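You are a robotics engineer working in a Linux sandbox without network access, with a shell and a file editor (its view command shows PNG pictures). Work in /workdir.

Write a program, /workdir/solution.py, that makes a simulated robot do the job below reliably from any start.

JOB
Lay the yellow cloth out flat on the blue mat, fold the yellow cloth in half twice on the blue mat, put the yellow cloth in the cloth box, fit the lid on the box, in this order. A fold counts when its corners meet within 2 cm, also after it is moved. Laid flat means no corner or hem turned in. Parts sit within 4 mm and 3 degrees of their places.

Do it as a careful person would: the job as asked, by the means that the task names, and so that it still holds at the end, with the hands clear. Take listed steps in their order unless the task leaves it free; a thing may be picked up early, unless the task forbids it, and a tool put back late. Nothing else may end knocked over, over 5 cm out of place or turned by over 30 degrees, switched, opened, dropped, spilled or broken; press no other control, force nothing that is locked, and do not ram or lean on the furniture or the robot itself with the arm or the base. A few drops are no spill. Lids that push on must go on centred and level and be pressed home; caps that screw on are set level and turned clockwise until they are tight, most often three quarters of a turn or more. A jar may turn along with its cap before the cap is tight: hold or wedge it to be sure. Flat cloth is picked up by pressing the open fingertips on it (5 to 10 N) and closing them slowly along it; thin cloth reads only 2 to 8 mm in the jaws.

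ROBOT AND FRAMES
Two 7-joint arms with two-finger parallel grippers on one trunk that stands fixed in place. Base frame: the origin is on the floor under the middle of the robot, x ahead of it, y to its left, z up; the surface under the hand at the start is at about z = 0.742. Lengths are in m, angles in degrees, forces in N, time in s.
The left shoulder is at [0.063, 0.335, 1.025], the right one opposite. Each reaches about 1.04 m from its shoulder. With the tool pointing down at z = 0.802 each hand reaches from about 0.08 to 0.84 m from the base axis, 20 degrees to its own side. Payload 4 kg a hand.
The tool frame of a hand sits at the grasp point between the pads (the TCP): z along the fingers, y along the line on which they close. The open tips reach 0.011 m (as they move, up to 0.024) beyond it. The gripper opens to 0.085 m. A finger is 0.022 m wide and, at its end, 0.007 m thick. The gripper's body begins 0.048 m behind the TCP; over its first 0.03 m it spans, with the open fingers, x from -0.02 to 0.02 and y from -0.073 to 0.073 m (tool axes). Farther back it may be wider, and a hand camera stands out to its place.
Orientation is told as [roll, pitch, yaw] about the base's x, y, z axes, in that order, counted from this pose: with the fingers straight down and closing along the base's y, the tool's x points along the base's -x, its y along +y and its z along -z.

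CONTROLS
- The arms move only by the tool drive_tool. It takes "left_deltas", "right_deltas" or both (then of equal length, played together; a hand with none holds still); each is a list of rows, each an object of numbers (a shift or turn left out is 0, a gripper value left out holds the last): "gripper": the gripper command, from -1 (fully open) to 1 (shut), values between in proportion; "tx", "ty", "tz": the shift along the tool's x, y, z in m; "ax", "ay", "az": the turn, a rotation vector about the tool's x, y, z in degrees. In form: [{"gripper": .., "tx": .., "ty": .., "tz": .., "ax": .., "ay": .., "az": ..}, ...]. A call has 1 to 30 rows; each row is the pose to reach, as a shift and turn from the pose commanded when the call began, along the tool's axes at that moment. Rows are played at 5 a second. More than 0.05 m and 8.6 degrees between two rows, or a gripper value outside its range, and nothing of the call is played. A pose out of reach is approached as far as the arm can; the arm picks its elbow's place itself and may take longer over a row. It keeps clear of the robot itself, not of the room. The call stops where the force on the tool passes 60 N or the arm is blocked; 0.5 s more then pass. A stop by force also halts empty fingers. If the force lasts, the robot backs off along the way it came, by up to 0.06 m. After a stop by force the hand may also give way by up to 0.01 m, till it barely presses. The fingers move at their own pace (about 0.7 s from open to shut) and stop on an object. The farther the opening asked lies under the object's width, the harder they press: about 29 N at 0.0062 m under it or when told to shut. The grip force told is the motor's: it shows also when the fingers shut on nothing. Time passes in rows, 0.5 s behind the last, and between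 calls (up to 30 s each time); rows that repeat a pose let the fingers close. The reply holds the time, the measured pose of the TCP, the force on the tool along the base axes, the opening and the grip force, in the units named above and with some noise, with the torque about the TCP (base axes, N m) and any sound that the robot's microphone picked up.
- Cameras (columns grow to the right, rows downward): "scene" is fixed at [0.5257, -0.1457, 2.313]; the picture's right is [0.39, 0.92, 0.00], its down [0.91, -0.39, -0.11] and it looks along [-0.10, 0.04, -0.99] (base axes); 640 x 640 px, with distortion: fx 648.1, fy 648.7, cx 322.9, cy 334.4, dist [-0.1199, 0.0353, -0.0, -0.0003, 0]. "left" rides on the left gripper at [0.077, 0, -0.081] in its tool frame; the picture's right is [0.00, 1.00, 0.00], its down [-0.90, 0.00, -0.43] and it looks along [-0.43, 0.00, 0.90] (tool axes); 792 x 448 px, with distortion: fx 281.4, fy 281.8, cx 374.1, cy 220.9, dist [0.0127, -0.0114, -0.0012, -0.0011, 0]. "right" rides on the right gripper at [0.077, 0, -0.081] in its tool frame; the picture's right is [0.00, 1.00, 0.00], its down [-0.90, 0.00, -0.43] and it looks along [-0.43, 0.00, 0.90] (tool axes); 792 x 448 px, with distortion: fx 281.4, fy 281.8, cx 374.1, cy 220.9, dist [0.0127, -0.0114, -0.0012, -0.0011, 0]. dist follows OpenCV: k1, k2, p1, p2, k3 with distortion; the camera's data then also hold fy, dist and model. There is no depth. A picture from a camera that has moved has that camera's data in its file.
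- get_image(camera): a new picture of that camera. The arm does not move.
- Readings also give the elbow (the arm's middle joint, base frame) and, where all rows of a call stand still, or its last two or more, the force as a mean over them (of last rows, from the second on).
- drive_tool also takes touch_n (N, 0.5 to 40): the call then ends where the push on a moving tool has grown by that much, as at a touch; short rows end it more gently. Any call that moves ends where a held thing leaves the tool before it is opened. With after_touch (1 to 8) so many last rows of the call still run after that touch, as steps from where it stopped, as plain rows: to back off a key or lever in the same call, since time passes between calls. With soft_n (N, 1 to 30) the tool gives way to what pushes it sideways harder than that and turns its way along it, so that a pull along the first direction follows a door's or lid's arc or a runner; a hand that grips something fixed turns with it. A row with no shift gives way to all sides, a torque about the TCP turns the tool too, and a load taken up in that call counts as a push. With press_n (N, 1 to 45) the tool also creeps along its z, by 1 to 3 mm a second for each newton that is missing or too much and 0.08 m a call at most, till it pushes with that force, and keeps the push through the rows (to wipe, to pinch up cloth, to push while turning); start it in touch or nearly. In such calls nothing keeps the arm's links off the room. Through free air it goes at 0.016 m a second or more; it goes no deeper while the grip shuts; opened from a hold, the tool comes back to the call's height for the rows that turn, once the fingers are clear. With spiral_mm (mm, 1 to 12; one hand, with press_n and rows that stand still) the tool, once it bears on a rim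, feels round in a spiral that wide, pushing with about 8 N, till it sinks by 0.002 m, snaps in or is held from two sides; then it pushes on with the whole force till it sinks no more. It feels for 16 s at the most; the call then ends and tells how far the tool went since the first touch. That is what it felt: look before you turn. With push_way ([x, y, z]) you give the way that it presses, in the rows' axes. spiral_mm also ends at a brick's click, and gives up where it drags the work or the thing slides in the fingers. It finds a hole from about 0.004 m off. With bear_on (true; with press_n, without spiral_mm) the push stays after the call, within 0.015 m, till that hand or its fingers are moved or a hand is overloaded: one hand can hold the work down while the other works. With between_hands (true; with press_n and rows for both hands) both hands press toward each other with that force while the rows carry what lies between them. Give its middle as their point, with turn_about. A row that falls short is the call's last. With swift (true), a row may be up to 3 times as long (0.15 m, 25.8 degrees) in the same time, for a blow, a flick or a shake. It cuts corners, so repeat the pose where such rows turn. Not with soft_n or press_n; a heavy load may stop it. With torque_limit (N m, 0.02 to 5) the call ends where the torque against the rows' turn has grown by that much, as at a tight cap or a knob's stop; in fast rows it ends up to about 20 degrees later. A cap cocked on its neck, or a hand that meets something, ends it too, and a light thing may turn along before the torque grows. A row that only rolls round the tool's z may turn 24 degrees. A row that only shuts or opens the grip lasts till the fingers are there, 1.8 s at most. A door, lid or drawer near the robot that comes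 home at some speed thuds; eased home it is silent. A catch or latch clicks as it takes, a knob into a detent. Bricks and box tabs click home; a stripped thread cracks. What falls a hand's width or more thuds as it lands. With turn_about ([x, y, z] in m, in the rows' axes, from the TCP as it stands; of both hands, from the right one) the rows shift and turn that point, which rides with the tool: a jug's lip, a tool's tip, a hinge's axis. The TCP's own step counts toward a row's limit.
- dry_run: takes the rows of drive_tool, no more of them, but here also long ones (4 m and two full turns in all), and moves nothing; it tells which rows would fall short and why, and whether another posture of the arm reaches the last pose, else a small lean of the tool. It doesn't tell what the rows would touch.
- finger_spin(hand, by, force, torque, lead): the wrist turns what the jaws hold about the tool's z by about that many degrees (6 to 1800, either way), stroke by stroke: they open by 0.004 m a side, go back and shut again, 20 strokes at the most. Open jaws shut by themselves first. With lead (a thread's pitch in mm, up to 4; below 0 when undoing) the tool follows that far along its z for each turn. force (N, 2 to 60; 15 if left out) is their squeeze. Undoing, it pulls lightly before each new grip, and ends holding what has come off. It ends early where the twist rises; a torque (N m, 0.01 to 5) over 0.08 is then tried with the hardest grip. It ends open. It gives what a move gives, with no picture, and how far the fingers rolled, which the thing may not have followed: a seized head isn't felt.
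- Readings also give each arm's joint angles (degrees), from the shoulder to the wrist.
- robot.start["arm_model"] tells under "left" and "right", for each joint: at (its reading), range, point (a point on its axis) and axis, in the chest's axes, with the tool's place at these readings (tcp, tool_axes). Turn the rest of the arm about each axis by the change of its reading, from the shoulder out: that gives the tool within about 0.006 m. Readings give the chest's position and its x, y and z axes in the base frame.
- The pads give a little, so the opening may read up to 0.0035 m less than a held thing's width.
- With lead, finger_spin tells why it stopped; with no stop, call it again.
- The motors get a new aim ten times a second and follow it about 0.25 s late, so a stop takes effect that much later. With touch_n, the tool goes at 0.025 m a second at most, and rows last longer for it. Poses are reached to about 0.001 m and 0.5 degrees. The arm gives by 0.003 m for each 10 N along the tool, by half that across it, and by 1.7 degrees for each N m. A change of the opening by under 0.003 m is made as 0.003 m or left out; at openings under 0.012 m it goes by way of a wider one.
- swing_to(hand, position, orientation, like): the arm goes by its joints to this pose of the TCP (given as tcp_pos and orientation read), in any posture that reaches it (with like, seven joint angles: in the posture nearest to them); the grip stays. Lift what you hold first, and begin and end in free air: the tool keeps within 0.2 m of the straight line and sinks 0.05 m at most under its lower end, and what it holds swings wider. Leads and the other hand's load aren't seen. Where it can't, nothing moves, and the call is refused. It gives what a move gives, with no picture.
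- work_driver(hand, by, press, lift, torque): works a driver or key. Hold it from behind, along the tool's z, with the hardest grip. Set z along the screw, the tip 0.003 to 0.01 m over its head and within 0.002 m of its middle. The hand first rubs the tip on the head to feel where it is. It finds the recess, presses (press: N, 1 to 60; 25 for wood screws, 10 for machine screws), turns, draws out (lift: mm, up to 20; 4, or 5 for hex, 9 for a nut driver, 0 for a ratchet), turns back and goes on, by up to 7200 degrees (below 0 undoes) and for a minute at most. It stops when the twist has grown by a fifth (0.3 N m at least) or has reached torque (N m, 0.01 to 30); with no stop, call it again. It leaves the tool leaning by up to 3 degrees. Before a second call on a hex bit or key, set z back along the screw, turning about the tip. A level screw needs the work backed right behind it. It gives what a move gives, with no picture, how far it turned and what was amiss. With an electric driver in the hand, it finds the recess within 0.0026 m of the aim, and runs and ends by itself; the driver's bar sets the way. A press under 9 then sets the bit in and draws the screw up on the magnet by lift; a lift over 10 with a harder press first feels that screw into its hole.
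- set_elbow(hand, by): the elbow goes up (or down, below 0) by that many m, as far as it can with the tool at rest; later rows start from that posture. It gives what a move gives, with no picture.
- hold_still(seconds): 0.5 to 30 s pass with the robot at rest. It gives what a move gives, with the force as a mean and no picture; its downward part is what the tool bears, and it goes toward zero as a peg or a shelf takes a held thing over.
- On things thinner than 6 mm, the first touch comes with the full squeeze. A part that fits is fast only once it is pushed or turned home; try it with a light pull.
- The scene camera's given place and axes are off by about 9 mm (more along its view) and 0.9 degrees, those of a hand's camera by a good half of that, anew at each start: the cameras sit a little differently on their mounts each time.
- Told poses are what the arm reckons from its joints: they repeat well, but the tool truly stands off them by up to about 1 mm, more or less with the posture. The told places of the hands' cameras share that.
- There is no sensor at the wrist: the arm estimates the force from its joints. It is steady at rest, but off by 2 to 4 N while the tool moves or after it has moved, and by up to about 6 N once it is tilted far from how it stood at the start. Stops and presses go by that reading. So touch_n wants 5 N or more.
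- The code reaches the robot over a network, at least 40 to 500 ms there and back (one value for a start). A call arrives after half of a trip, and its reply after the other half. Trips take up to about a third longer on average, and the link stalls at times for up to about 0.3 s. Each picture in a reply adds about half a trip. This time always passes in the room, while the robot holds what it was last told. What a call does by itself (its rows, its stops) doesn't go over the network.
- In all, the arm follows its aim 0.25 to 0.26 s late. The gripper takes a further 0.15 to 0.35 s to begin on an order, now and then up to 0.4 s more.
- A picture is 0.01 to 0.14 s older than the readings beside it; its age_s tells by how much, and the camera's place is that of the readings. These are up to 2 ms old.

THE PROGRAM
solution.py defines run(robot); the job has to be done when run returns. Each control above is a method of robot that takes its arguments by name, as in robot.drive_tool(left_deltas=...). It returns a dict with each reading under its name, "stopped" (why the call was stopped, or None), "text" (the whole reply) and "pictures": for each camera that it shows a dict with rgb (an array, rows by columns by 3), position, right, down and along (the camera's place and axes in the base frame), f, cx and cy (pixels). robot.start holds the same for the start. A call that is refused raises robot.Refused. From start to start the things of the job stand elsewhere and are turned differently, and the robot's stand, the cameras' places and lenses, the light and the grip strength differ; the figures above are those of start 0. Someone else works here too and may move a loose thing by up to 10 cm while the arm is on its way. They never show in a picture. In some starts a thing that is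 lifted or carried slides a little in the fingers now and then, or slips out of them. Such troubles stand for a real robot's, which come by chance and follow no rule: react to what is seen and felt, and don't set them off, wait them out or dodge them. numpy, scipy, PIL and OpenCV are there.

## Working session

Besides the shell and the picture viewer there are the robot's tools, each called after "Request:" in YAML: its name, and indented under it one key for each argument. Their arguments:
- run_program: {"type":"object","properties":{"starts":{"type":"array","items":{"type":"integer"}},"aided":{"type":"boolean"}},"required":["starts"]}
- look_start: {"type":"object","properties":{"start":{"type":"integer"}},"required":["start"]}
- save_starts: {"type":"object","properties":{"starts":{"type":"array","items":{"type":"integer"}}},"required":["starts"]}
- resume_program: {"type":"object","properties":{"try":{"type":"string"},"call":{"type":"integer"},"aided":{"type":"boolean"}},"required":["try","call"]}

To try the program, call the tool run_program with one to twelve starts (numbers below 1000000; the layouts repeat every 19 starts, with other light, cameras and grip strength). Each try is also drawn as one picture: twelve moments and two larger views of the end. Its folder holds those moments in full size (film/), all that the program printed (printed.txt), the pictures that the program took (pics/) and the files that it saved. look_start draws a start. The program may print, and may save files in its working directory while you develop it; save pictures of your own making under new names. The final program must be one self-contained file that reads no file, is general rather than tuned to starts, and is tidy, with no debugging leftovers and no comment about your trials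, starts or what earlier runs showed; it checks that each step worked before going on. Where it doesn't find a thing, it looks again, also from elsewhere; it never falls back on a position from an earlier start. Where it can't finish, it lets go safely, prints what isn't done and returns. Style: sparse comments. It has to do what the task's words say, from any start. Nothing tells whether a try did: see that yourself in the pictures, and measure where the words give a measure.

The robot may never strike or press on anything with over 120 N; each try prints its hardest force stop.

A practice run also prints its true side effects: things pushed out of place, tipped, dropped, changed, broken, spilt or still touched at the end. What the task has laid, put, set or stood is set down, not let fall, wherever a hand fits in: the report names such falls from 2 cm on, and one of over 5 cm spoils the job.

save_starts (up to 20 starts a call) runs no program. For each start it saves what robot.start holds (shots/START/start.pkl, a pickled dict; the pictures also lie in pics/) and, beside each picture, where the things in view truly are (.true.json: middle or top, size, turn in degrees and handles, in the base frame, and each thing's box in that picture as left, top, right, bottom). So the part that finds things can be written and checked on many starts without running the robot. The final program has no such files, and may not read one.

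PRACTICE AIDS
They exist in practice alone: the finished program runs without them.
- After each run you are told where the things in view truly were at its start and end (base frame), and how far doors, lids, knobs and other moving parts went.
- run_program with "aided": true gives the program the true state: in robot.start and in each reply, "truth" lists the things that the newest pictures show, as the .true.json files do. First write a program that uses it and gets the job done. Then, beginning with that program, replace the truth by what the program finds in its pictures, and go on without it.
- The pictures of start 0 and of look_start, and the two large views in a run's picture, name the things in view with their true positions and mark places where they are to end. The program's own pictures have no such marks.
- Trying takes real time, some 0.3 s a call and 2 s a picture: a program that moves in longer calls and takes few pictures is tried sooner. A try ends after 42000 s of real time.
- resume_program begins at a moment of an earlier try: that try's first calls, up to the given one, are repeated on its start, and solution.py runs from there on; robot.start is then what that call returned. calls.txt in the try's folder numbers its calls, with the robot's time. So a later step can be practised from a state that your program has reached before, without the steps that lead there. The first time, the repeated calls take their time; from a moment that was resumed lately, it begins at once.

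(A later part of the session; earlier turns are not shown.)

```bash
cd /workdir && sed -n 1,520p solution.py
```

```text
"""Lay the cloth flat, fold it twice, put it in its box and fit the lid.

Places are in the mat's frame: origin at its middle, x away from the robot, y to the left,
z the height over the mat. A hand's place is that of its closed fingertips.
"""
import re
from collections import namedtuple
from contextlib import suppress
from itertools import permutations, product

import cv2
import numpy as np
from scipy.optimize import least_squares
from scipy.spatial.transform import Rotation

HANDS = ("left", "right")
SIDE = {"left": 1, "right": -1}
OTHER = {"left": "right", "right": "left"}

TABLE_Z = 0.742
MAT = (0.487, 1.02)
TABLE_EDGE = -MAT[0] / 2
CLOTH = 0.355
BOX, BOX_HEIGHT = 0.25, 0.045
LID, LID_HEIGHT, LID_PLUG = 0.254, 0.010, 0.006
SIGN_X, SIGN_TOP = 0.195, 0.38

TIP, FINGER = 0.025, 0.022
WRIST = 0.335
UPPER_ARM, FOREARM = 0.421, 0.314
OPEN = 0.085
DOWN = np.diag([-1.0, 1.0, -1.0])

# Balls that cover wrist, knuckles and camera: x, y, z in the tool's frame, and radius.
HULL = np.array([(0, 0, z, 0.046) for z in (-0.1, -0.15, -0.2, -0.25, -0.3)] + [(0, y, -0.06, 0.024) for y in (-0.05, 0, 0.05)]
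                + [(0.082, y, -0.095, 0.023) for y in (-0.022, 0, 0.022)])


class Trouble(Exception):
    """A step did not work; it may be tried again."""


class Slipped(Trouble):
    """Something has left the fingers."""


class Misfolded(Trouble):
    """The fold is no good; the cloth has to be laid flat again."""


def heading(degrees):
    return np.array([np.cos(np.radians(degrees)), np.sin(np.radians(degrees))])


def bearing(v):
    return np.degrees(np.arctan2(v[1], v[0]))


def norm(v):
    return np.linalg.norm(v, axis=-1)


def unit(v):
    return v / np.maximum(norm(v), 1e-9)[..., None]


def across(v):
    return np.stack([-v[..., 1], v[..., 0]], -1)


def wrap(angle, period):
    return (angle + period / 2) % period - period / 2


def turn_z(degrees):
    return Rotation.from_euler("z", degrees, degrees=True).as_matrix()


def at_height(xy, z):
    xy = np.asarray(xy, float)
    return np.concatenate([xy, np.broadcast_to(np.asarray(z, float)[..., None], xy.shape[:-1] + (1,))], -1)


class Frame:
    """The mat's frame within the base frame; it lies far ahead until the mat is found."""

    def __init__(self):
        self.origin, self.axes = np.array([1.0, 0.0, TABLE_Z]), np.eye(3)

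    def shift(self, centre, yaw):
        self.origin, self.axes = self.to_base(at_height(centre, 0)), self.axes @ turn_z(yaw)

    def to_base(self, points):
        return self.origin + np.asarray(points) @ self.axes.T

    def from_base(self, points):
        return (np.asarray(points) - self.origin) @ self.axes


# ---------------------------------------------------------------- moving

def spot(xy=None, z=None, yaw=None, grip=None, tilt=None):
    """A waypoint; what is left out stays. tilt: degrees that the wrist leans toward x and y."""
    nan = np.nan
    return np.array([*((nan, nan) if xy is None else xy[:2]), nan if z is None else z, nan if yaw is None else yaw,
                     *((nan, nan) if tilt is None else tilt), nan if grip is None else grip], float)


def finger_shortfall(width):
    """How much less far the tips reach at this opening than when shut."""
    return np.interp(width, [0, 0.02, 0.03, 0.04, 0.06, OPEN], [0, 0.0002, 0.0007, 0.0016, 0.005, 0.013])


class Arms:
    def __init__(self, robot, frame):
        self.robot, self.frame, self.reply = robot, frame, robot.start
        chest = np.array(robot.start["chest position"])
        self.shoulder = {h: chest + robot.start["arm_model"][h]["point"][1] for h in HANDS}
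        self.aim, self.at = {}, {}
        self.adopt()

    def measured(self, hand):
        turn = Rotation.from_euler("xyz", self.reply[hand + "_orientation"], degrees=True).as_matrix()
        return np.array(self.reply[hand + "_tcp_pos"], float), turn @ DOWN

    def tip(self, hand):
        position, axes = self.measured(hand)
        return self.frame.from_base(position + TIP * axes[:, 2])

    def width(self, hand):
        return self.reply[hand + "_grip_width"]

    def squeeze(self, hand):
        return self.reply[hand + "_grasp_force"]

    def force(self, hand):
        return np.array(self.reply[hand + "_force"]) @ self.frame.axes

    def adopt(self, hands=HANDS):
        """Take the measured poses as the commanded ones."""
        for h in hands:
            self.aim[h] = self.measured(h)
            turn = self.frame.axes.T @ self.aim[h][1] @ DOWN
            lean = np.degrees(np.arccos(np.clip(turn[2, 2], -1, 1))) * unit(turn[:2, 2])
            yaw = bearing((self.leaning(lean).T @ turn)[:, 0])
            near, grip = (self.at[h][3], self.at[h][6]) if h in self.at else (0.0, self.width(h))
            self.at[h] = spot(self.tip(h), self.tip(h)[2], near + wrap(yaw - near, 360), grip, lean)

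    @staticmethod
    def leaning(tilt):
        return Rotation.from_rotvec([-tilt[1], tilt[0], 0], degrees=True).as_matrix()

    def reaches(self, hand, tip, axes):
        """Whether the arm takes this pose, clear of the sign behind the mat."""
        foot, up = self.frame.from_base(tip), -axes[:, 2] @ self.frame.axes
        if foot[2] < SIGN_TOP and foot[0] + up[0] * max(0.08, 0.3 - foot[2]) > SIGN_X - 0.063:
            return False
        arm = tip - WRIST * axes[:, 2] - self.shoulder[hand]
        length = norm(arm)
        if length > 0.72:
            return False
        at_wrist = np.arccos(np.clip((length ** 2 + FOREARM ** 2 - UPPER_ARM ** 2) / (2 * length * FOREARM), -1, 1))
        return np.degrees(np.arccos(arm @ axes[:, 2] / length) - at_wrist) < 102

    def has_room(self, hand, tip, axes):
        """Whether the wrist is far enough from the shoulder for the elbow."""
        arm = tip - WRIST * axes[:, 2] - self.shoulder[hand]
        return norm(arm) > 0.265 and norm(arm - [0, 0, UPPER_ARM]) > 0.36

    def takes(self, hand, xy, yaw, tilt):
        """Whether the hand can stand on the mat like this."""
        pose = self.frame.to_base(at_height(xy, 0.01)), self.frame.axes @ self.leaning(tilt) @ turn_z(yaw) @ DOWN
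        return self.reaches(hand, *pose) and self.has_room(hand, *pose)

    def solve(self, hand, s):
        """The TCP's pose for a waypoint, with as much more lean as the arm needs."""
        tip = self.frame.to_base(s[:3])

        def axes(lean):
            return self.frame.axes @ self.leaning(s[4:6] + lean) @ turn_z(s[3]) @ DOWN

        if self.has_room(hand, tip, axes(0)):
            fits, way = self.reaches, unit(self.frame.from_base(self.shoulder[hand])[:2] - s[:2])
        else:
            fits, way = self.has_room, heading(0)
        low, high = 0.0, 0.0 if fits(hand, tip, axes(0)) else 70.0
        while high - low > 0.1:
            middle = (low + high) / 2
            low, high = (low, middle) if fits(hand, tip, axes(middle * way)) else (middle, high)
        return tip - TIP * axes(high * way)[:, 2], axes(high * way)

    def level_tilt(self, hand, xy, yaw, most=16):
        """The least lean that reaches xy and keeps both fingertips on the mat, or None."""
        tilts = (lean * heading(yaw) for lean in sorted(range(-most, most + 1, 2), key=abs))
        return next((tilt for tilt in tilts if self.takes(hand, xy, yaw, 0.95 * tilt)), None)

    def hand_gap(self, spots):
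        left, right = (position + HULL[:, :3] @ axes.T for position, axes in (self.solve(h, spots[h]) for h in HANDS))
        return (norm(left[:, None] - right) - HULL[:, 3, None] - HULL[:, 3]).min()

    def clearance(self, spots):
        """Roughly, the room left between the two hands and forearms."""
        wrists = {h: position - (WRIST - TIP) * axes[:, 2] for h in HANDS for position, axes in [self.solve(h, spots[h])]}
        passing = min(norm((np.linspace(wrists[h], self.shoulder[h], 30)[:18] - wrists[OTHER[h]])[:, :2]).min() for h in HANDS)
        return min(self.hand_gap(spots) - 0.008, passing - 0.095)

    def keep_apart(self, row, room):
        """The row, its hands leaning away from each other as far as this much room takes."""
        both = {**self.at, **row}
        way = unit(both["left"][:2] - both["right"][:2])
        for lean in range(0, 32, 2):
            leaning = {h: s + spot((0, 0), 0, 0, 0, SIDE[h] * lean * way) for h, s in row.items()}
            if self.hand_gap({**both, **leaning}) > room:
                return leaning
        raise Trouble("the hands would meet")

    def rows_through(self, waypoints, step):
        rows = [self.at]
        for waypoint in waypoints:
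            last = rows[-1]
            end = {h: np.where(np.isnan(s), last[h], s) for h, s in waypoint.items()}
            count = max(self.row_count(h, last[h], end[h], step) for h in end)
            rows += [{h: (1 - u) * last[h] + u * end[h] for h in end} for u in np.linspace(0, 1, count + 1)[1:]]
        return rows[1:]

    def move(self, paths, step=0.045, **options):
        """Lead hands through their waypoints together. Returns whether a touch ended the move."""
        paths = {h: [p] if isinstance(p, np.ndarray) else list(p) for h, p in paths.items()}
        waypoints = [{h: p[min(k, len(p) - 1)] for h, p in paths.items()} for k in range(max(map(len, paths.values())))]
        room = min(0.006, self.hand_gap(self.at) - 0.001)
        rows = self.rows_through([self.keep_apart(row, room) for row in self.rows_through(waypoints, step)], step)
        while rows:
            stopped, played = self.play({h: [row[h] for row in rows[:30]] for h in paths}, options), 30
            if stopped and "touch_n" in options and "as was asked" in stopped:
                return True
            if stopped and "left the tool" in stopped and any(h + " hand" in stopped and self.at[h][6] > 0.04 for h in paths):
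                played = int(re.search(r"row (\d+)", stopped)[1]) - 1
            elif stopped:
                raise (Slipped if "left the tool" in stopped else Trouble)(stopped)
            rows = rows[played:]
        return False

    def row_count(self, hand, a, b, step):
        count = max(1, int(np.ceil(max(norm(b[:3] - a[:3]) / step, norm(b[3:6] - a[3:6]) / 7.5) - 1e-6)))
        while count < 200:
            poses = [self.solve(hand, s) for s in np.linspace(a, b, count + 1)]
            if all(norm(q[0] - p[0]) < 0.047 and np.trace(p[1].T @ q[1]) > 1 + 2 * np.cos(np.radians(7.8))
                   for p, q in zip(poses, poses[1:])):
                break
            count += 1 + count // 8
        return count

    @staticmethod
    def next_pose(last, wanted):
        """The wanted pose, turned no farther from the last than a row allows."""
        turn = Rotation.from_matrix(last[1].T @ wanted[1]).as_rotvec(degrees=True)
        axes = last[1] @ Rotation.from_rotvec(unit(turn) * min(norm(turn), 8.3), degrees=True).as_matrix()
        return wanted[0] + TIP * (wanted[1] - axes)[:, 2], axes

    def play(self, track, options):
        """Drive the rows of one call. Returns why it stopped, or None."""
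        rows, ends = {}, {}
        for h, spots in track.items():
            position, axes = self.aim[h]
            rows[h + "_deltas"] = []
            ends[h] = self.aim[h]
            for s in spots:
                ends[h] = self.next_pose(ends[h], self.solve(h, s))
                delta = [*(axes.T @ (ends[h][0] - position)),
                         *Rotation.from_matrix(axes.T @ ends[h][1]).as_rotvec(degrees=True),
                         np.clip(1 - 2 * s[6] / OPEN, -1, 1)]
                rows[h + "_deltas"].append(dict(zip(("tx", "ty", "tz", "ax", "ay", "az", "gripper"), map(float, delta))))
        try:
            self.reply = self.robot.drive_tool(**rows, **options)
        except self.robot.Refused as refusal:
            return str(refusal)
        stopped = self.reply["stopped"]
        for h, spots in track.items():
            self.aim[h], self.at[h] = ends[h], spots[-1].copy()
        short = [h for h in track if norm(self.measured(h)[0] - ends[h][0]) > 0.015]
        if stopped or short:
            self.adopt(track)
            return stopped or f"the {short[0]} hand fell short"
        for h in track:
            if self.at[h][2] > 0.04 and norm(self.force(h)) < 5 and norm(self.measured(h)[0] - ends[h][0]) > 0.0015:
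                self.aim[h] = (self.measured(h)[0], ends[h][1])
        return None

    def feel_round(self, hand):
        """Press lightly and feel in a spiral for the place where the held thing sinks in."""
        self.reply = self.robot.drive_tool(**{hand + "_deltas": [{"tz": 0.0}] * 3}, press_n=9, spiral_mm=5)
        self.adopt([hand])

    def swing_home(self, hand):
        """Bring the arm into a posture with its elbow out and room to turn the wrist."""
        side = SIDE[hand]
        position = self.shoulder[hand] + [0.32, -0.02 * side, 0.04]
        self.reply = self.robot.swing_to(hand=hand, position=[float(v) for v in position],
                                         orientation=[0, 0, 30 * side], like=[-38, 14, -50, 98, 11, 73, 130])
        self.at[hand][3] = 30 * side
        self.adopt([hand])

    def awkward(self, hand):
        _, lift, twist, *_ = self.reply[hand + "_joint angles"]
        return lift < 5 or not -85 < twist < -20


# ---------------------------------------------------------------- seeing

def yellowness(rgb):
    return (np.minimum(rgb[..., 0], rgb[..., 1]) - rgb[..., 2]) / (rgb.sum(-1) + 45)


def blueness(rgb):
    return np.minimum(rgb[..., 2] - rgb[..., 0], 2.5 * (rgb[..., 2] - rgb[..., 1])) / (rgb.sum(-1) + 45)


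def greenness(rgb):
    return (rgb[..., 1] - np.maximum(rgb[..., 0], rgb[..., 2])) / (rgb.sum(-1) + 45)


def paleness(rgb):
    return rgb.min(-1) / (rgb.max(-1) + 40)


class View:
    """A picture with its camera. mount: the camera's error (shift, turn), in its own axes."""

    def __init__(self, picture, frame, mount, hand=None):
        self.rgb = np.asarray(picture["rgb"], np.float32)
        self.frame, self.mount, self.hand = frame, mount, hand
        self.told = np.array(picture["position"]), np.array([picture[k] for k in ("right", "down", "along")])
        self.focal = np.array([picture["f"], picture.get("fy", picture["f"])])
        self.centre = np.array([picture["cx"], picture["cy"]])
        self.dist = np.array(picture.get("dist", np.zeros(5)), float)
        self.clear = np.ones(self.rgb.shape[:2], np.float32)
        if hand:
            self.mask_fingers()

    def mask_fingers(self):
        rgb = cv2.blur(self.rgb, (3, 3))
        dark = (rgb.max(-1) < 125) & (blueness(rgb) < 0.1) & (yellowness(rgb) < 0.12) & (greenness(rgb) < 0.1)
        dark[:int(self.centre[1] + 0.1 * self.focal[1])] = False
        self.clear[cv2.dilate(cv2.morphologyEx(dark.astype(np.uint8), cv2.MORPH_OPEN, np.ones((7, 7))), np.ones((7, 7))) > 0] = 0

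    def pose(self):
        position, axes = self.told
        return (self.frame.from_base(position + self.mount[:3] @ axes),
                Rotation.from_rotvec(self.mount[3:]).as_matrix() @ axes @ self.frame.axes)

    def project(self, points):
        position, axes = self.pose()
        c = (np.asarray(points) - position) @ axes.T
        depth = np.maximum(c[..., 2], 1e-3)
        x, y = c[..., 0] / depth, c[..., 1] / depth
        k1, k2, p1, p2, k3 = self.dist
        r2 = x * x + y * y
        gain = 1 + r2 * (k1 + r2 * (k2 + r2 * k3))
        pixels = np.stack([x * gain + 2 * p1 * x * y + p2 * (r2 + 2 * x * x),
                           y * gain + p1 * (r2 + 2 * y * y) + 2 * p2 * x * y], -1) * self.focal + self.centre
        return np.where((r2 < 2.8)[..., None], pixels, -99.0)

    def sample(self, points):
        """Colours at a 2D array of places, and whether each is in plain sight."""
        pixels = self.project(points).astype(np.float32)
        return (cv2.remap(self.rgb, pixels, None, cv2.INTER_LINEAR, borderMode=cv2.BORDER_REPLICATE),
                cv2.remap(self.clear, pixels, None, cv2.INTER_LINEAR) > 0.99)

    def sight(self, points):
        """Lines of sight to places, in the camera's axes."""
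        position, axes = self.pose()
        return (points - position) @ axes.T

    def land(self, sights, z):
        position, axes = self.pose()
        rays = sights @ axes
        return position[:2] + rays[..., :2] * ((z - position[2]) / rays[..., 2])[..., None]


class Grid:
    """Square cells on a level plane; rows run along x, columns along y."""

    def __init__(self, low, high, cell):
        self.low, self.cell = np.array(low, float), cell
        self.xy = np.stack(np.meshgrid(*[np.arange(a, b, cell) for a, b in zip(low, high)], indexing="ij"), -1)

    def place(self, row_column):
        return self.low + np.asarray(row_column) * self.cell

    def share(self, views, test, z=0.0):
        """For each cell, the share of the views that see it in which it passes the test; NaN if unseen."""
        hits, seen = 0.0, 0.0
        for view in views:
            rgb, clear = view.sample(at_height(self.xy, z))
            hits, seen = hits + (test(rgb) & clear), seen + clear
        return np.where(seen > 0, hits / np.maximum(seen, 1), np.nan)


class Slab:
    """A level rectangle with upright sides from foot to top."""

    def __init__(self, centre, yaw, size, foot, top):
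        self.centre, self.yaw, self.size = np.array(centre, float), float(yaw), np.ones(2) * size
        self.foot, self.top = foot, top

    def sides(self):
        for k in range(4):
            yield heading(self.yaw + 90 * k), self.size[k % 2] / 2, self.size[1 - k % 2] / 2

    def corners(self):
        return np.array([self.centre + out * reach + across(out) * half for out, reach, half in self.sides()])

    def distance(self, xy):
        """How far places lie outside the rim; below zero inside."""
        return np.max([(xy - self.centre) @ out - reach for out, reach, _ in self.sides()], 0)


def best_rectangle(grid, share, size, yaws, allowed=True):
    """Centre, yaw and score of the rectangle that best covers the share and ends where it ends."""
    signed = np.nan_to_num(2 * share - 1).astype(np.float32)
    radius = int((np.hypot(*size) / 2 + 0.04) / grid.cell)
    offsets = np.stack(np.mgrid[-radius:radius + 1, -radius:radius + 1], -1) * grid.cell
    best = (None, 0.0, -1.0)
    for yaw in yaws:
        beyond = np.maximum(abs(offsets @ heading(yaw)) - size[0] / 2, abs(offsets @ heading(yaw + 90)) - size[1] / 2)
        inside, ring = (beyond < 0) & (beyond > -0.03), (beyond > 0) & (beyond < 0.03)
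        kernel = (inside / inside.sum() - ring / ring.sum()) / 4 + (beyond < 0) / (beyond < 0).sum() / 2
        score = np.where(allowed, cv2.filter2D(signed, -1, kernel.astype(np.float32), borderType=cv2.BORDER_CONSTANT), -1)
        peak = np.unravel_index(np.argmax(score), score.shape)
        if score[peak] > best[2]:
            best = (grid.place(peak), yaw, float(score[peak]))
    return best


def outline_marks(views, slab, tone, step, span):
    """Where each view shows the slab's outline: (view, side, height, lines of sight)."""
    marks = []
    offsets = np.linspace(-span - 0.004, span + 0.004, int((span + 0.004) / 0.00025) + 1)
    for view in views:
        eye = view.pose()[0]
        for k, (out, reach, half) in enumerate(slab.sides()):
            z = slab.foot if (eye[:2] - slab.centre) @ out > reach else slab.top
            line = slab.centre + out * reach + np.linspace(0.02 - half, half - 0.02, 24)[:, None] * across(out)
            rgb, clear = view.sample(at_height(line[:, None] + offsets[:, None] * out, z))
            level = tone(rgb)
            drop = level[:, :-16] - level[:, 16:]
            found = []
            for i, j in enumerate(drop.argmax(1)):
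                if drop[i, j] > step and clear[i, j:j + 17].all():
                    slope = np.maximum(-np.diff(level[i, j:j + 17]), 0) ** 2
                    found.append(line[i] + out * (slope @ (offsets[j:j + 16] + 0.00025) / slope.sum()))
            if len(found) >= 4:
                marks.append((view, k, z, view.sight(at_height(found, z))))
    return marks


def outline_gaps(marks, slab):
    sides = list(slab.sides())
    return np.concatenate([(view.land(sights, z) - slab.centre) @ sides[k][0] - sides[k][1] for view, k, z, sights in marks])


def fit_slabs(jobs, mounts=()):
    """Fit slabs to their outlines, and with them the given camera mounts.

    jobs: (slab, views, tone, step). Returns for each the share of its marks that lie on the outline."""
    slabs = [job[0] for job in jobs]
    sizes = [s.size.copy() for s in slabs]
    quality = [0.0] * len(jobs)
    for span in (0.02, 0.008, 0.004):
        marks = [outline_marks(views, slab, tone, step, span) for slab, views, tone, step in jobs]
        if any(len({m[1] for m in found}) < 3 for found in marks):
            return [0.0] * len(jobs)

        def residuals(v):
            priors = []
            for i, slab in enumerate(slabs):
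                slab.centre, slab.yaw, slab.size = v[4 * i:4 * i + 2] / 1000, v[4 * i + 2], sizes[i] + v[4 * i + 3] / 1000
                priors.append(v[4 * i + 3])
            for i, mount in enumerate(mounts):
                mount[:] = v[4 * len(slabs) + 6 * i:][:6] / 1000
                priors += list(mount / ([0.005] * 3 + [0.01] * 3))
            return np.concatenate([outline_gaps(m, s) / 0.001 for m, s in zip(marks, slabs)] + [priors])

        start = np.concatenate([[*s.centre * 1000, s.yaw, 0] for s in slabs] + [m * 1000 for m in mounts])
        residuals(least_squares(residuals, start, loss="soft_l1" if span > 0.01 else "cauchy", max_nfev=40).x)
        quality = [float(np.mean(abs(outline_gaps(m, s)) < 0.002)) * min(1.0, sum(len(x[3]) for x in m) / 50)
                   for m, s in zip(marks, slabs)]
    return quality


def whiteness(rgb):
    return rgb.min(-1) / 255


def is_pale(rgb):
    return paleness(rgb) > 0.55


def is_green(rgb):
    return greenness(rgb) > 0.1


def disc(radius, hole=0):
    """A kernel that averages over a disc or a ring; its radii are in cells."""
    distance = norm(np.stack(np.mgrid[-radius:radius + 1, -radius:radius + 1], -1))
    kernel = np.float32((distance < radius) & (distance >= hole))
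    return kernel / kernel.sum()


def locate_mat(views):
    grid = Grid((-1.0, -0.9), (0.15, 0.9), 0.008)
    centre, yaw, score = best_rectangle(grid, grid.share(views, lambda c: blueness(c) > 0.1), MAT, range(-20, 21))
    return Slab(centre, yaw, MAT, 0, 0) if score > 0.1 else None


def locate_lid(views):
    grid = Grid((-0.36, -0.66), (0.36, 0.7), 0.005)
    green = np.nan_to_num(grid.share(views, is_green, 0.025)) > 0.45
    centre, yaw, score = best_rectangle(grid, grid.share(views, is_pale, LID_HEIGHT), (LID, LID), range(-45, 45, 3),
                                        cv2.dilate(green.astype(np.uint8), np.ones((7, 7))) > 0)
```

```bash
cd /workdir && sed -n 520,1000p solution.py
```

```text
                                        cv2.dilate(green.astype(np.uint8), np.ones((7, 7))) > 0)
    return Slab(centre, yaw, LID, LID_HEIGHT, LID_HEIGHT) if score > 0.5 else None


def locate_knob(view):
    grid = Grid((-0.36, -0.64), (0.28, 0.64), 0.003)
    green, pale = (np.nan_to_num(grid.share([view], test, 0.03)).astype(np.float32) for test in (is_green, is_pale))
    score = cv2.filter2D(green, -1, disc(8)) * (cv2.filter2D(pale, -1, disc(25, 16), borderType=cv2.BORDER_CONSTANT) > 0.8)
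    return grid.place(np.unravel_index(np.argmax(score), score.shape)) if score.max() > 0.25 else None


def locate_box(views, lid):
    grid = Grid((-0.36, -0.66), (0.36, 0.66), 0.005)
    allowed = (abs(grid.xy[..., 0]) < 0.2) & (abs(grid.xy[..., 1]) < 0.5) & (norm(grid.xy - lid.centre) > 0.18)
    share = grid.share(views, lambda c: is_pale(c) | (yellowness(c) > 0.12), BOX_HEIGHT * 0.7)
    pale = np.nan_to_num(grid.share(views, is_pale, BOX_HEIGHT * 0.7))
    allowed &= cv2.blur(pale, (48, 48)) > 0.3
    centre, yaw, score = best_rectangle(grid, share, (BOX, BOX), range(-45, 45, 3), allowed)
    return Slab(centre, yaw, BOX, 0.002, BOX_HEIGHT) if score > 0.45 else None



SQUARE, HEM = 0.68, 0.6


def is_yellow(rgb):
    return yellowness(rgb) > 0.08


def hem_shadows(view, start, end, inward, z):
    """For each centimetre along an edge of the cloth: how far inward of this line the edge lies,
    a row of depths inward of the edge, and how much of a hem's thin shadow shows at each."""
    offsets, count = np.arange(-0.02, 0.06, 0.0005), round(norm(end - start) / 0.01)
    places = np.linspace(start, end, 10 * count)[:, None] + offsets[:, None] * inward
    rgb = view.sample(at_height(places, z))[0].reshape(count, 10, -1, 3).mean(1)
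    yellow = rgb[..., 0] - rgb[..., 2]
    edges = offsets[np.argmax(yellow > 0.6 * np.percentile(yellow, 75, axis=1, keepdims=True), 1)]
    depths, red = offsets - edges[:, None], rgb[..., 0] / (np.median(rgb[:, -40:, :1], 1) + 1)
    return edges, depths, cv2.morphologyEx(red, cv2.MORPH_BLACKHAT, np.ones((1, 9))) * (depths > 0.0015)


def hem_length(view, middle, inward):
    """How far apart the tips of the outermost hem are."""
    local = np.mgrid[-0.02:0.03:0.0005, -0.21:0.21:0.0005].T
    places = middle + local @ np.array([inward, across(inward)])
    cloth = local[is_yellow(view.sample(at_height(places, 0.001))[0]) & (places[..., 0] > TABLE_EDGE + 0.005)]
    return sum(side * cloth[np.argmax(cloth @ [-2.5, side]), 1] for side in (1, -1))


class Corner:
    """A tip of the outline: its place, the way into the cloth, and how square it is."""

    def __init__(self, xy, inward, score):
        self.xy, self.inward, self.score = xy, inward, score


class Shape:
    """The cloth's outline on the mat."""

    def __init__(self, views, z=0.002):
        self.views = views
        self.grid = Grid((TABLE_EDGE - 0.004, -0.56), (0.28, 0.52), 0.002)
        share = self.grid.share(views, is_yellow, z)
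        mask = cv2.morphologyEx((np.nan_to_num(share) > 0.99).astype(np.uint8), cv2.MORPH_CLOSE, np.ones((3, 3)))
        contours = cv2.findContours(mask, cv2.RETR_EXTERNAL, cv2.CHAIN_APPROX_NONE)[0]
        contour = max(contours, key=cv2.contourArea, default=None)
        if contour is None or cv2.contourArea(contour) * self.grid.cell ** 2 < 0.002:
            raise Trouble("the cloth is not in sight")
        self.mask = cv2.drawContours(np.zeros_like(mask), [contour], 0, 1, -1).astype(np.float32)
        self.outline = self.grid.place(contour[:, 0, ::-1])
        self.cover = self.mask.sum() * self.grid.cell ** 2 / CLOTH ** 2
        self.centre = self.grid.xy[self.mask > 0].mean(0)
        self.loose = np.maximum(self.mask, np.nan_to_num(share, nan=1) > 0).astype(np.float32)

    def sample(self, layer, points):
        cells = ((points - self.grid.low) / self.grid.cell)[..., ::-1].astype(np.float32)
        return cv2.remap(layer, cells.reshape(len(cells), -1, 2), None, cv2.INTER_LINEAR).reshape(cells.shape[:-1])

    def corners(self, radius=0.06):
        """The tips of the outline, the squarest first."""
        angles = np.arange(0, 360, 4)
        fan = heading(angles).T[:, None] * np.linspace(0.012, radius, 8)[:, None]
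        cover, loose = (self.sample(m, self.outline[:, None, None] + fan).mean(-1) for m in (self.mask, self.loose))
        off = abs(wrap(angles[:, None] - angles, 360))
        wedge, flanks = off < 45, (off > 45) & (off < 90)
        score = cover @ (wedge / wedge.sum(0)) - loose @ ((off > 45) / flanks.sum(0))
        best = score.max(1) * (self.outline[:, 0] > TABLE_EDGE + 0.007)
        found = []
        for i in np.argsort(-best):
            if best[i] > 0.2 and all(norm(self.outline[i] - c.xy) > 0.05 for c in found):
                found.append(Corner(self.outline[i], unit(cover[i] @ heading(angles).T), float(best[i])))
        return found

    def hem_near(self, xy):
        """The point of the outline nearest to xy."""
        point = self.outline[np.argmin(norm(self.outline - xy))]
        around = heading(np.arange(0, 360, 10)).T
        return Corner(point, unit(self.sample(self.mask, point + 0.02 * around[None])[0] @ around), 0.0)

    def hem_ends(self, corner):
        """Where the two hems beside a corner cease to run straight, as if there were corners."""
        loop = np.roll(self.outline, -np.argmin(norm(self.outline - corner.xy)), 0)
        for path in (loop, loop[::-1]):
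            for k in range(20, len(path)):
                way = unit(path[k] - corner.xy)
                if abs((path[:k] - corner.xy) @ across(way)).max() > 0.014 or unit(path[k] - path[k - 12]) @ way < 0.85:
                    break
            yield Corner(path[k - 8], unit(across(way) * np.sign(corner.inward @ across(way)) - way), HEM)

    def square_corner(self, corner):
        """Where the two hems beside a square corner meet; None if they are not about there."""
        hems = np.array([heading(bearing(corner.inward) + turn) for turn in (-45, 45)])
        xy = corner.xy
        for span in (0.035, 0.012):
            local = (self.outline - xy) @ hems.T
            beside = [local[(abs(local[:, k]) < span) & (abs(local[:, 1 - k] - span - 0.02) < 0.02), k] for k in (0, 1)]
            if min(map(len, beside)) < 8:
                return None
            xy = xy + np.array([np.median(b) - self.grid.cell / 2 for b in beside]) @ hems
        return Corner(xy, corner.inward, corner.score)

    def rectangle(self):
        """The rectangle that the outline follows best, its yaw within 45 degrees of zero."""
        yaw = wrap(cv2.minAreaRect(np.float32(self.outline * 1000))[2], 90)
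        axes = np.array([heading(yaw), heading(yaw + 90)])
        low, high = np.percentile(self.outline @ axes.T, [6, 94], axis=0)
        return Slab((low + high) / 2 @ axes, yaw, high - low + self.grid.cell, 0, 0)

    def misfit(self, slab):
        """How far the outline and the rim of the slab are apart at worst."""
        corners = slab.corners()
        gaps = norm(np.linspace(corners, np.roll(corners, 1, 0), 100).reshape(-1, 1, 2) - self.outline)
        return max(gaps.min(0).max(), gaps.min(1).max())

    def dog_ears(self):
        """The corners of a rectangular outline whose tips are turned in."""
        slab = self.rectangle()
        corners = [self.square_corner(c) or c for c in (Corner(xy, unit(slab.centre - xy), 1.0) for xy in slab.corners())]
        return [c for c in corners if ((self.outline - c.xy) @ c.inward).min() > 0.0077]

    def hooded(self):
        """Whether a hem is turned back at the open side of the twice folded cloth: it then stands up and casts a wide shadow."""
        slab, local = self.rectangle(), np.mgrid[-0.075:0.075:0.001, -0.01:0.075:0.001].T
        red = cv2.blur(self.views[-1].sample(at_height(slab.centre + local @ turn_z(-slab.yaw)[:2, :2], 0.007))[0][..., 0], (3, 3))
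        return (cv2.morphologyEx(red, cv2.MORPH_BLACKHAT, np.ones((41, 1))) > 0.1 * np.median(red)).sum() > 250

    def about_folded(self, times, misfit):
        """Whether the outline is about that of the cloth lying flat and folded so many times."""
        slab = self.rectangle()
        off = slab.size - CLOTH / np.array([(1, 1), (2, 1), (2, 2)][times])
        return abs(off).max() < 0.0105 and self.misfit(slab) < misfit and self.cover * 2 ** times > 0.955 and not self.overhangs()

    def folded(self, times):
        return self.about_folded(times, 0.014 + 0.004 * times) if times else self.about_folded(0, 0.014) and not self.dog_ears()

    def overhangs(self):
        return self.outline[:, 0].min() < TABLE_EDGE + 0.002


# ---------------------------------------------------------------- the job

LID_PARK = np.array([-0.08, 0.43])
KNOB_HEIGHT, KNOB_GRIP = 0.038, 0.017
FROM_HEM, PINCH, RELIEF, STRIP = 0.016, 0.041, 0.004, 0.0085
FAR_HEM = 0.135
PATIENCE = 1800
STEPS = ("laying the cloth flat", "the first fold", "the second fold", "putting the cloth in the box", "fitting the lid")

# How the hands lay a fold down: ahead and z. They drag it till its lowest layer has no slack.
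FIRST_LAY = ((-0.16, 0.168), (-0.11, 0.152), (-0.03, 0.084), (0.02, 0.035), (0.065, 0.012))
SECOND_LAY = ((-0.165, 0.168), (-0.08, 0.149), (-0.005, 0.1), (0.045, 0.055), (0.078, 0.024), (0.11, 0.012))

# How the hand takes the cloth into the box: beside the box's middle, and z.
OVER_THE_RIM = ((0.15, 0.085), (0.09, 0.105), (0.03, 0.105), (0.01, 0.102), (-0.01, 0.09), (-0.04, 0.06), (-0.078, 0.02))

# A pinch at a corner. inset: from the corner to the fingers. carry: the yaw at which the cloth leads to the other hand.
Hold = namedtuple("Hold", "yaw tilt inset carry cost")


class Job:
    def __init__(self, robot):
        self.robot, self.frame = robot, Frame()
        self.arms = Arms(robot, self.frame)
        self.mounts = {camera: np.zeros(6) for camera in ("scene",) + HANDS}
        self.lid = self.box = None
        self.lid_sag = 0.0
        self.held = {}
        self.done = 0

    def look(self, camera):
        picture = self.robot.get_image(camera=camera)["pictures"][camera]
        return View(picture, self.frame, self.mounts[camera], camera if camera in HANDS else None)

    def bearing_from_shoulder(self, hand, xy):
        return bearing(xy - self.frame.from_base(self.arms.shoulder[hand])[:2])

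    def easy_yaw(self, hand, xy, spare=25):
        """A yaw near zero that the wrist takes over xy."""
        side = SIDE[hand]
        return side * max(0.0, side * self.bearing_from_shoulder(hand, xy) + spare)

    def move(self, step=0.045, **paths):
        self.arms.move(paths, step)

    def rise(self, hand, z=0.11):
        return spot(z=max(z, self.arms.at[hand][2]))

    def travel(self, goals, z=0.09):
        """Take hands through free air to new places, one after the other where they would come close."""
        arms = self.arms
        start = {h: np.where(np.arange(7) == 2, max(z, at[2]), at) for h, at in arms.at.items()}
        end = {h: np.where(np.isnan(goals[h]), start[h], goals[h]) if h in goals else start[h] for h in HANDS}
        plans = [[start, end]] + [[start, {**start, h: end[h]}, end] for h in HANDS]
        plan = max(plans, key=lambda stages: min(0.03, *(arms.clearance({h: a[h] + u * (b[h] - a[h]) for h in HANDS})
                                                         for a, b in zip(stages, stages[1:]) for u in np.linspace(0.1, 0.9, 9))))
        self.move(**{h: [stage[h] for stage in plan] for h in goals})

    def viewpoint(self, hand, xy, z=0.3):
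        return spot(xy, z, self.easy_yaw(hand, np.array(xy), 10), OPEN, (0, 0))

    def park(self, hand):
        self.travel({hand: self.viewpoint(hand, (-0.1, 0.43 * SIDE[hand]))})

    def stand_clear(self):
        for hand in HANDS:
            with suppress(Trouble):
                self.park(hand)

    # ------------------------------------------------------------ getting ready

    def get_ready(self):
        arms = self.arms
        with suppress(Trouble):
            self.move(**{h: spot(self.frame.from_base(arms.shoulder[h] + [0.32, -0.02 * SIDE[h], 0]), 0.31, grip=OPEN) for h in HANDS})
        for hand in HANDS:
            arms.swing_home(hand)
        views = [self.look(h) for h in HANDS]
        self.find_mat(views)
        self.find_box_and_lid()
        views += self.calibrate()
        self.refine_mat(views)

    def find_mat(self, views):
        mat = locate_mat(views) or locate_mat(views + [self.look("scene")])
        if mat is None:
            raise Trouble("the mat is not in sight")
        self.frame.shift(mat.centre, mat.yaw)
        self.refine_mat(views)

    def refine_mat(self, views):
        mat = Slab((0, 0), 0, MAT, 0, 0)
        if fit_slabs([(mat, views, blueness, 0.08)])[0] > 0.4:
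            self.frame.shift(mat.centre, mat.yaw)
            for slab in filter(None, (self.lid, self.box)):
                slab.centre, slab.yaw = (slab.centre - mat.centre) @ turn_z(mat.yaw)[:2, :2], slab.yaw - mat.yaw
        self.arms.adopt()

    def find_box_and_lid(self):
        for x, aside in ((-0.06, 0.3), (-0.1, 0.38), (-0.02, 0.2)):
            places = {h: np.array([x, aside * SIDE[h]]) for h in HANDS}
            self.move(**{h: spot(xy, 0.33, self.easy_yaw(h, xy), OPEN, (0, 0)) for h, xy in places.items()})
            views = [self.look(h) for h in HANDS]
            self.lid = locate_lid(views)
            self.box = self.lid and locate_box(views, self.lid)
            if self.box:
                return
        raise Trouble("the box or its lid is not in sight")

    def calibrate(self):
        """Measure how the hand cameras sit, on the lid and on the box."""
        slabs = {"left": self.lid, "right": self.box}
        views = {h: [] for h in HANDS}
        for turn, z, aside in ((175, 0.27, 0), (100, 0.22, 0), (25, 0.27, 0.1), (25, 0.27, -0.1)):
            self.move(**{h: spot(s.centre + [0, aside], z, self.easy_yaw(h, s.centre, turn)) for h, s in slabs.items()})
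            for h in HANDS:
                views[h].append(self.look(h))
        for h, slab in slabs.items():
            fit_slabs([(slab, views[h], whiteness, 0.15)], [self.mounts[h]])
        return views["left"] + views["right"]

    # ------------------------------------------------------------ handling cloth

    @property
    def middle(self):
        """The y at which the cloth is laid: halfway between box and lid."""
        return (self.box.corners()[:, 1].max() + LID_PARK[1] - LID / 2) / 2

    def survey(self):
        for x, apart in ((-0.09, 0.15), (-0.09, 0.18), (-0.05, 0.34)):
            places = {h: self.viewpoint(h, (x, self.middle + apart * SIDE[h]), 0.33) for h in HANDS}
            with suppress(Trouble):
                self.travel(places)
                for hand in filter(self.arms.awkward, HANDS):
                    with suppress(self.robot.Refused):
                        self.arms.swing_home(hand)
                        self.travel({hand: places[hand]})
                return Shape([self.look(h) for h in HANDS])
            self.stand_clear()
        raise Trouble("the cloth is not in sight")

    def survey_with(self, hand):
        views = []
        for y in (0.22, 0.04):
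            self.travel({hand: self.viewpoint(hand, (-0.11, self.middle + SIDE[hand] * y), 0.33)})
            views.append(self.look(hand))
        return Shape(views)

    def holds(self, hand, corner, partner=None):
        """The pinches that close about along one of the corner's hems, the handiest first.

        partner: where the other hand holds the cloth."""
        side, inward = SIDE[hand], bearing(corner.inward)
        toward = self.bearing_from_shoulder(hand, corner.xy + 0.04 * corner.inward)
        swing = wrap(-90 * side - (inward if partner is None else bearing(partner - corner.xy)), 360)
        options = []
        for quarter, skew in product(range(4), range(-40, 41, 10)):
            turn = (side * (inward + 45 + 90 * quarter + skew - toward) + 3) % 360 - 3
            yaw, along = toward + side * turn, 45 if quarter % 2 else -45
            inset = 0.048 * heading(inward + along) + 0.026 * heading(inward - along) if corner.score >= HEM else 0.03 * corner.inward
            xy = corner.xy + inset
            tilt = self.arms.level_tilt(hand, xy, yaw, 28) if turn < 280 and self.box.distance(xy) > 0.035 else None
            if tilt is None:
                continue
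            camera = np.array([[0.1, 0.025, -0.11], [0.1, -0.025, -0.11]]) @ (self.arms.leaning(tilt) @ turn_z(yaw) @ DOWN).T
            carry = side * (yaw + swing) if partner is not None else 50 + wrap(side * (yaw + swing) - 50, 360)
            twist = abs(carry - np.clip(carry, 0, 100))
            if xy[0] + camera[:, 0].max() < SIGN_X and twist < 100:
                cost = 2 * abs(skew) + norm(tilt) + twist + 0.6 * abs(carry - (90 if partner is not None else 45))
                options.append(Hold(yaw, tilt, inset, side * carry, cost))
        return sorted(options, key=lambda hold: hold.cost)

    def two_holds(self, corners):
        """The handiest pinches, by hand, that leave each other room; None if there are none."""
        pairs = product(*(self.holds(h, corners[h], corners[OTHER[h]].xy)[:14] for h in HANDS))
        for pair in sorted(pairs, key=lambda pair: pair[0].cost + pair[1].cost):
            holds = dict(zip(HANDS, pair))
            if self.arms.clearance({h: self.over(corners[h], holds[h]) for h in HANDS}) > 0.005:
                return holds
        return None

    @staticmethod
    def over(corner, hold, z=0.09, grip=OPEN):
        return spot(corner.xy + hold.inset, z, hold.yaw, grip, hold.tilt)

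    def touch(self, hands):
        self.move(0.02, **{h: spot(z=min(0.014, self.arms.at[h][2])) for h in hands})
        for hand in hands:
            if not self.arms.move({hand: spot(z=-0.018)}, 0.004, touch_n=6):
                raise Trouble("the fingers did not meet the mat")

    def slide_fingers(self, widths, press, still=0, inward=None):
        """Open or shut the fingers slowly while their tips press on the cloth.

        still: the way to a finger that stays in place.
        inward: by hand, the way in which the eased tips move further over the pleat before they shut."""
        paths = {}
        for h, width in widths.items():
            at = self.arms.at[h]
            first, last = max(at[6], 0.015), max(width, 0.015)
            steps = [0] * int(at[6] == 0) + list(np.linspace(first, last, 1 + round(abs(last - first) / 0.005)))
            path = [spot(at[:2] + still * (at[6] - w) / 2, grip=w,
                         z=at[2] - press + finger_shortfall(at[6]) - finger_shortfall(w) + 0.0003 * (k % 2)) for k, w in enumerate(steps)]
            if inward:
                path += [spot(z=path[-1][2] + RELIEF), spot(at[:2] + 0.003 * inward[h])]
            paths[h] = path + [spot(), spot(grip=width)]
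        self.move(**paths)

    def pinch_here(self, hands, press, still=0, inward=None):
        """Press the open fingertips on the cloth, shut them and lift a little. Returns the hands that got nothing."""
        arms = self.arms
        self.touch(hands)
        self.held.update({h: arms.at[h][3] for h in hands})
        with suppress(Slipped):
            self.slide_fingers(dict.fromkeys(hands, 0), press, still, inward)
        lift = [spot(z=0.015, grip=0), spot()]
        paths = {h: lift for h in hands}
        anew = {h: [spot(z=arms.at[h][2] + 0.001), spot(grip=0.014), spot(), spot(grip=0), spot(), *lift] for h in hands}
        for _ in range(3):
            with suppress(Slipped):
                self.move(0.01, **paths)
            paths = {h: anew[h] for h in hands if arms.width(h) > 0.0007 and (arms.squeeze(h) < 8 or arms.width(h) > 0.006)}
            if not paths:
                break
        empty = [h for h in hands if arms.width(h) < 0.0007]
        for h in empty:
            del self.held[h]
        return empty

    def corner_under(self, hand, corner):
        """The corner as it is seen from close by."""
        near = Shape([self.look(hand)])
        seen = (corner.score > SQUARE and near.square_corner(corner)
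                or min(near.corners(0.04) + [near.hem_near(corner.xy)], key=lambda c: norm(c.xy - corner.xy) - 0.02 * (c.score > 0)))
        if norm(seen.xy - corner.xy) > 0.025 or seen.inward @ corner.inward < (0.5 if seen.score else 0):
            raise Trouble("the cloth is no longer where it was seen")
        return Corner(seen.xy, corner.inward, corner.score)

    def pinch(self, corners, holds):
        """Pinch up the top layer at these corners."""
        for attempt in range(3):
            self.travel({h: self.over(c, holds[h]) for h, c in corners.items()})
            corners = {h: self.corner_under(h, c) for h, c in corners.items()}
            self.move(0.03, **{h: self.over(c, holds[h], 0.05, PINCH + 0.004 * attempt) for h, c in corners.items()})
            empty = self.pinch_here(corners, 0.0025 + 0.0007 * attempt)
            self.held.update({h: holds[h].carry for h in corners if h not in empty})
            if not empty:
                return
            corners = {h: Corner(corners[h].xy, corners[h].inward, 0.5) for h in empty}
        raise Trouble("the cloth could not be pinched")

    def check_holds(self):
        for hand in self.held:
            if self.arms.width(hand) < 0.0004:
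                raise Trouble(f"the {hand} hand has lost the cloth")

    def release(self, width):
        """Set the pinched cloth down and draw the pleat out with the opening fingers."""
        hands = list(self.held)
        self.touch(hands)
        self.slide_fingers(dict.fromkeys(hands, width), 0.0018)
        self.held = {}
        self.move(0.02, **{h: spot(z=0.06) for h in hands})

    def unhand(self, hands):
        self.held = {h: yaw for h, yaw in self.held.items() if h not in hands}
        self.move(0.025, **{h: [spot(grip=max(0.055, self.arms.at[h][6])), spot(), self.rise(h, 0.08)] for h in hands})

    def holding(self, hand, x, aside, z, lean=0):
        """A waypoint on the hand's own side at which the held cloth leads toward the other hand."""
        side, xy = SIDE[hand], np.array([x, self.middle + SIDE[hand] * aside])
        return spot(xy, z, side * np.clip(side * self.held[hand], side * self.easy_yaw(hand, xy, 0), 100), None, (0, side * lean))

    def pair(self, x, z, gap):
        return {h: self.holding(h, x, gap / 2, z, np.clip(300 * (0.27 - gap), 0, 25)) for h in HANDS}

    def move_pair(self, waypoints, step=0.03, **options):
        self.arms.move({h: [w[h] for w in waypoints] for h in HANDS}, step, **options)
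        self.check_holds()

    def gap(self):
        return norm(self.arms.tip("left") - self.arms.tip("right"))

    def trail(self, hand):
        """Hang the cloth from one hand and draw it out along the mat."""
        path = ((-0.02, -0.06, max(0.3, self.arms.at[hand][2])), (0.07, -0.19, 0.45), (0.06, -0.17, 0.44),
                (-0.04, 0.0, 0.29), (-0.135, 0.16, 0.11), (-0.17, 0.22, 0.025), (-0.17, 0.22, 0.015))
        self.move(0.03, **{hand: [self.rise(hand)] + [self.holding(hand, *point) for point in path]})
        self.check_holds()

    def let_go(self):
        """Bring whatever cloth the hands still hold down on the mat, and open them."""
        arms = self.arms
        for most in (2, 1, 1):
            with suppress(Trouble):
                held = [h for h in self.held if 0.0003 < arms.width(h) < 0.02][:most]
                self.held = {h: self.held[h] for h in held}
                for h in set(HANDS) - set(held):
                    self.open_hand(h, 0.055)
                    self.move(**{h: self.rise(h, 0.07)})
                astray = any(arms.at[h][2] > 0.06 or arms.at[h][0] < TABLE_EDGE + 0.045 for h in held)
                if astray and len(held) == 1:
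                    self.park(OTHER[held[0]])
                    self.trail(held[0])
                elif astray:
                    shift = [-0.05, self.middle] - np.mean([arms.at[h][:2] for h in held], 0)
                    self.move(0.025, **{h: [spot(arms.at[h][:2] + shift), spot(z=0.04)] for h in held})
                break
        for _ in range(3):
            with suppress(Trouble):
                return self.unhand(HANDS)

    # ------------------------------------------------------------ laying the cloth flat

    def lay(self):
        """Lift the cloth, draw it taut and drag it down over the mat.

        What comes down as a whole sheet is drawn on till the held hem is past the table's edge, where its pleat can drop out."""
        way, least = unit(self.arms.at["left"][:2] - self.arms.at["right"][:2]), min(0.17, self.gap())

        def aloft(gap):
            return {h: spot([-0.03, self.middle] + SIDE[h] * way * gap / 2, 0.37) for h in HANDS}
```

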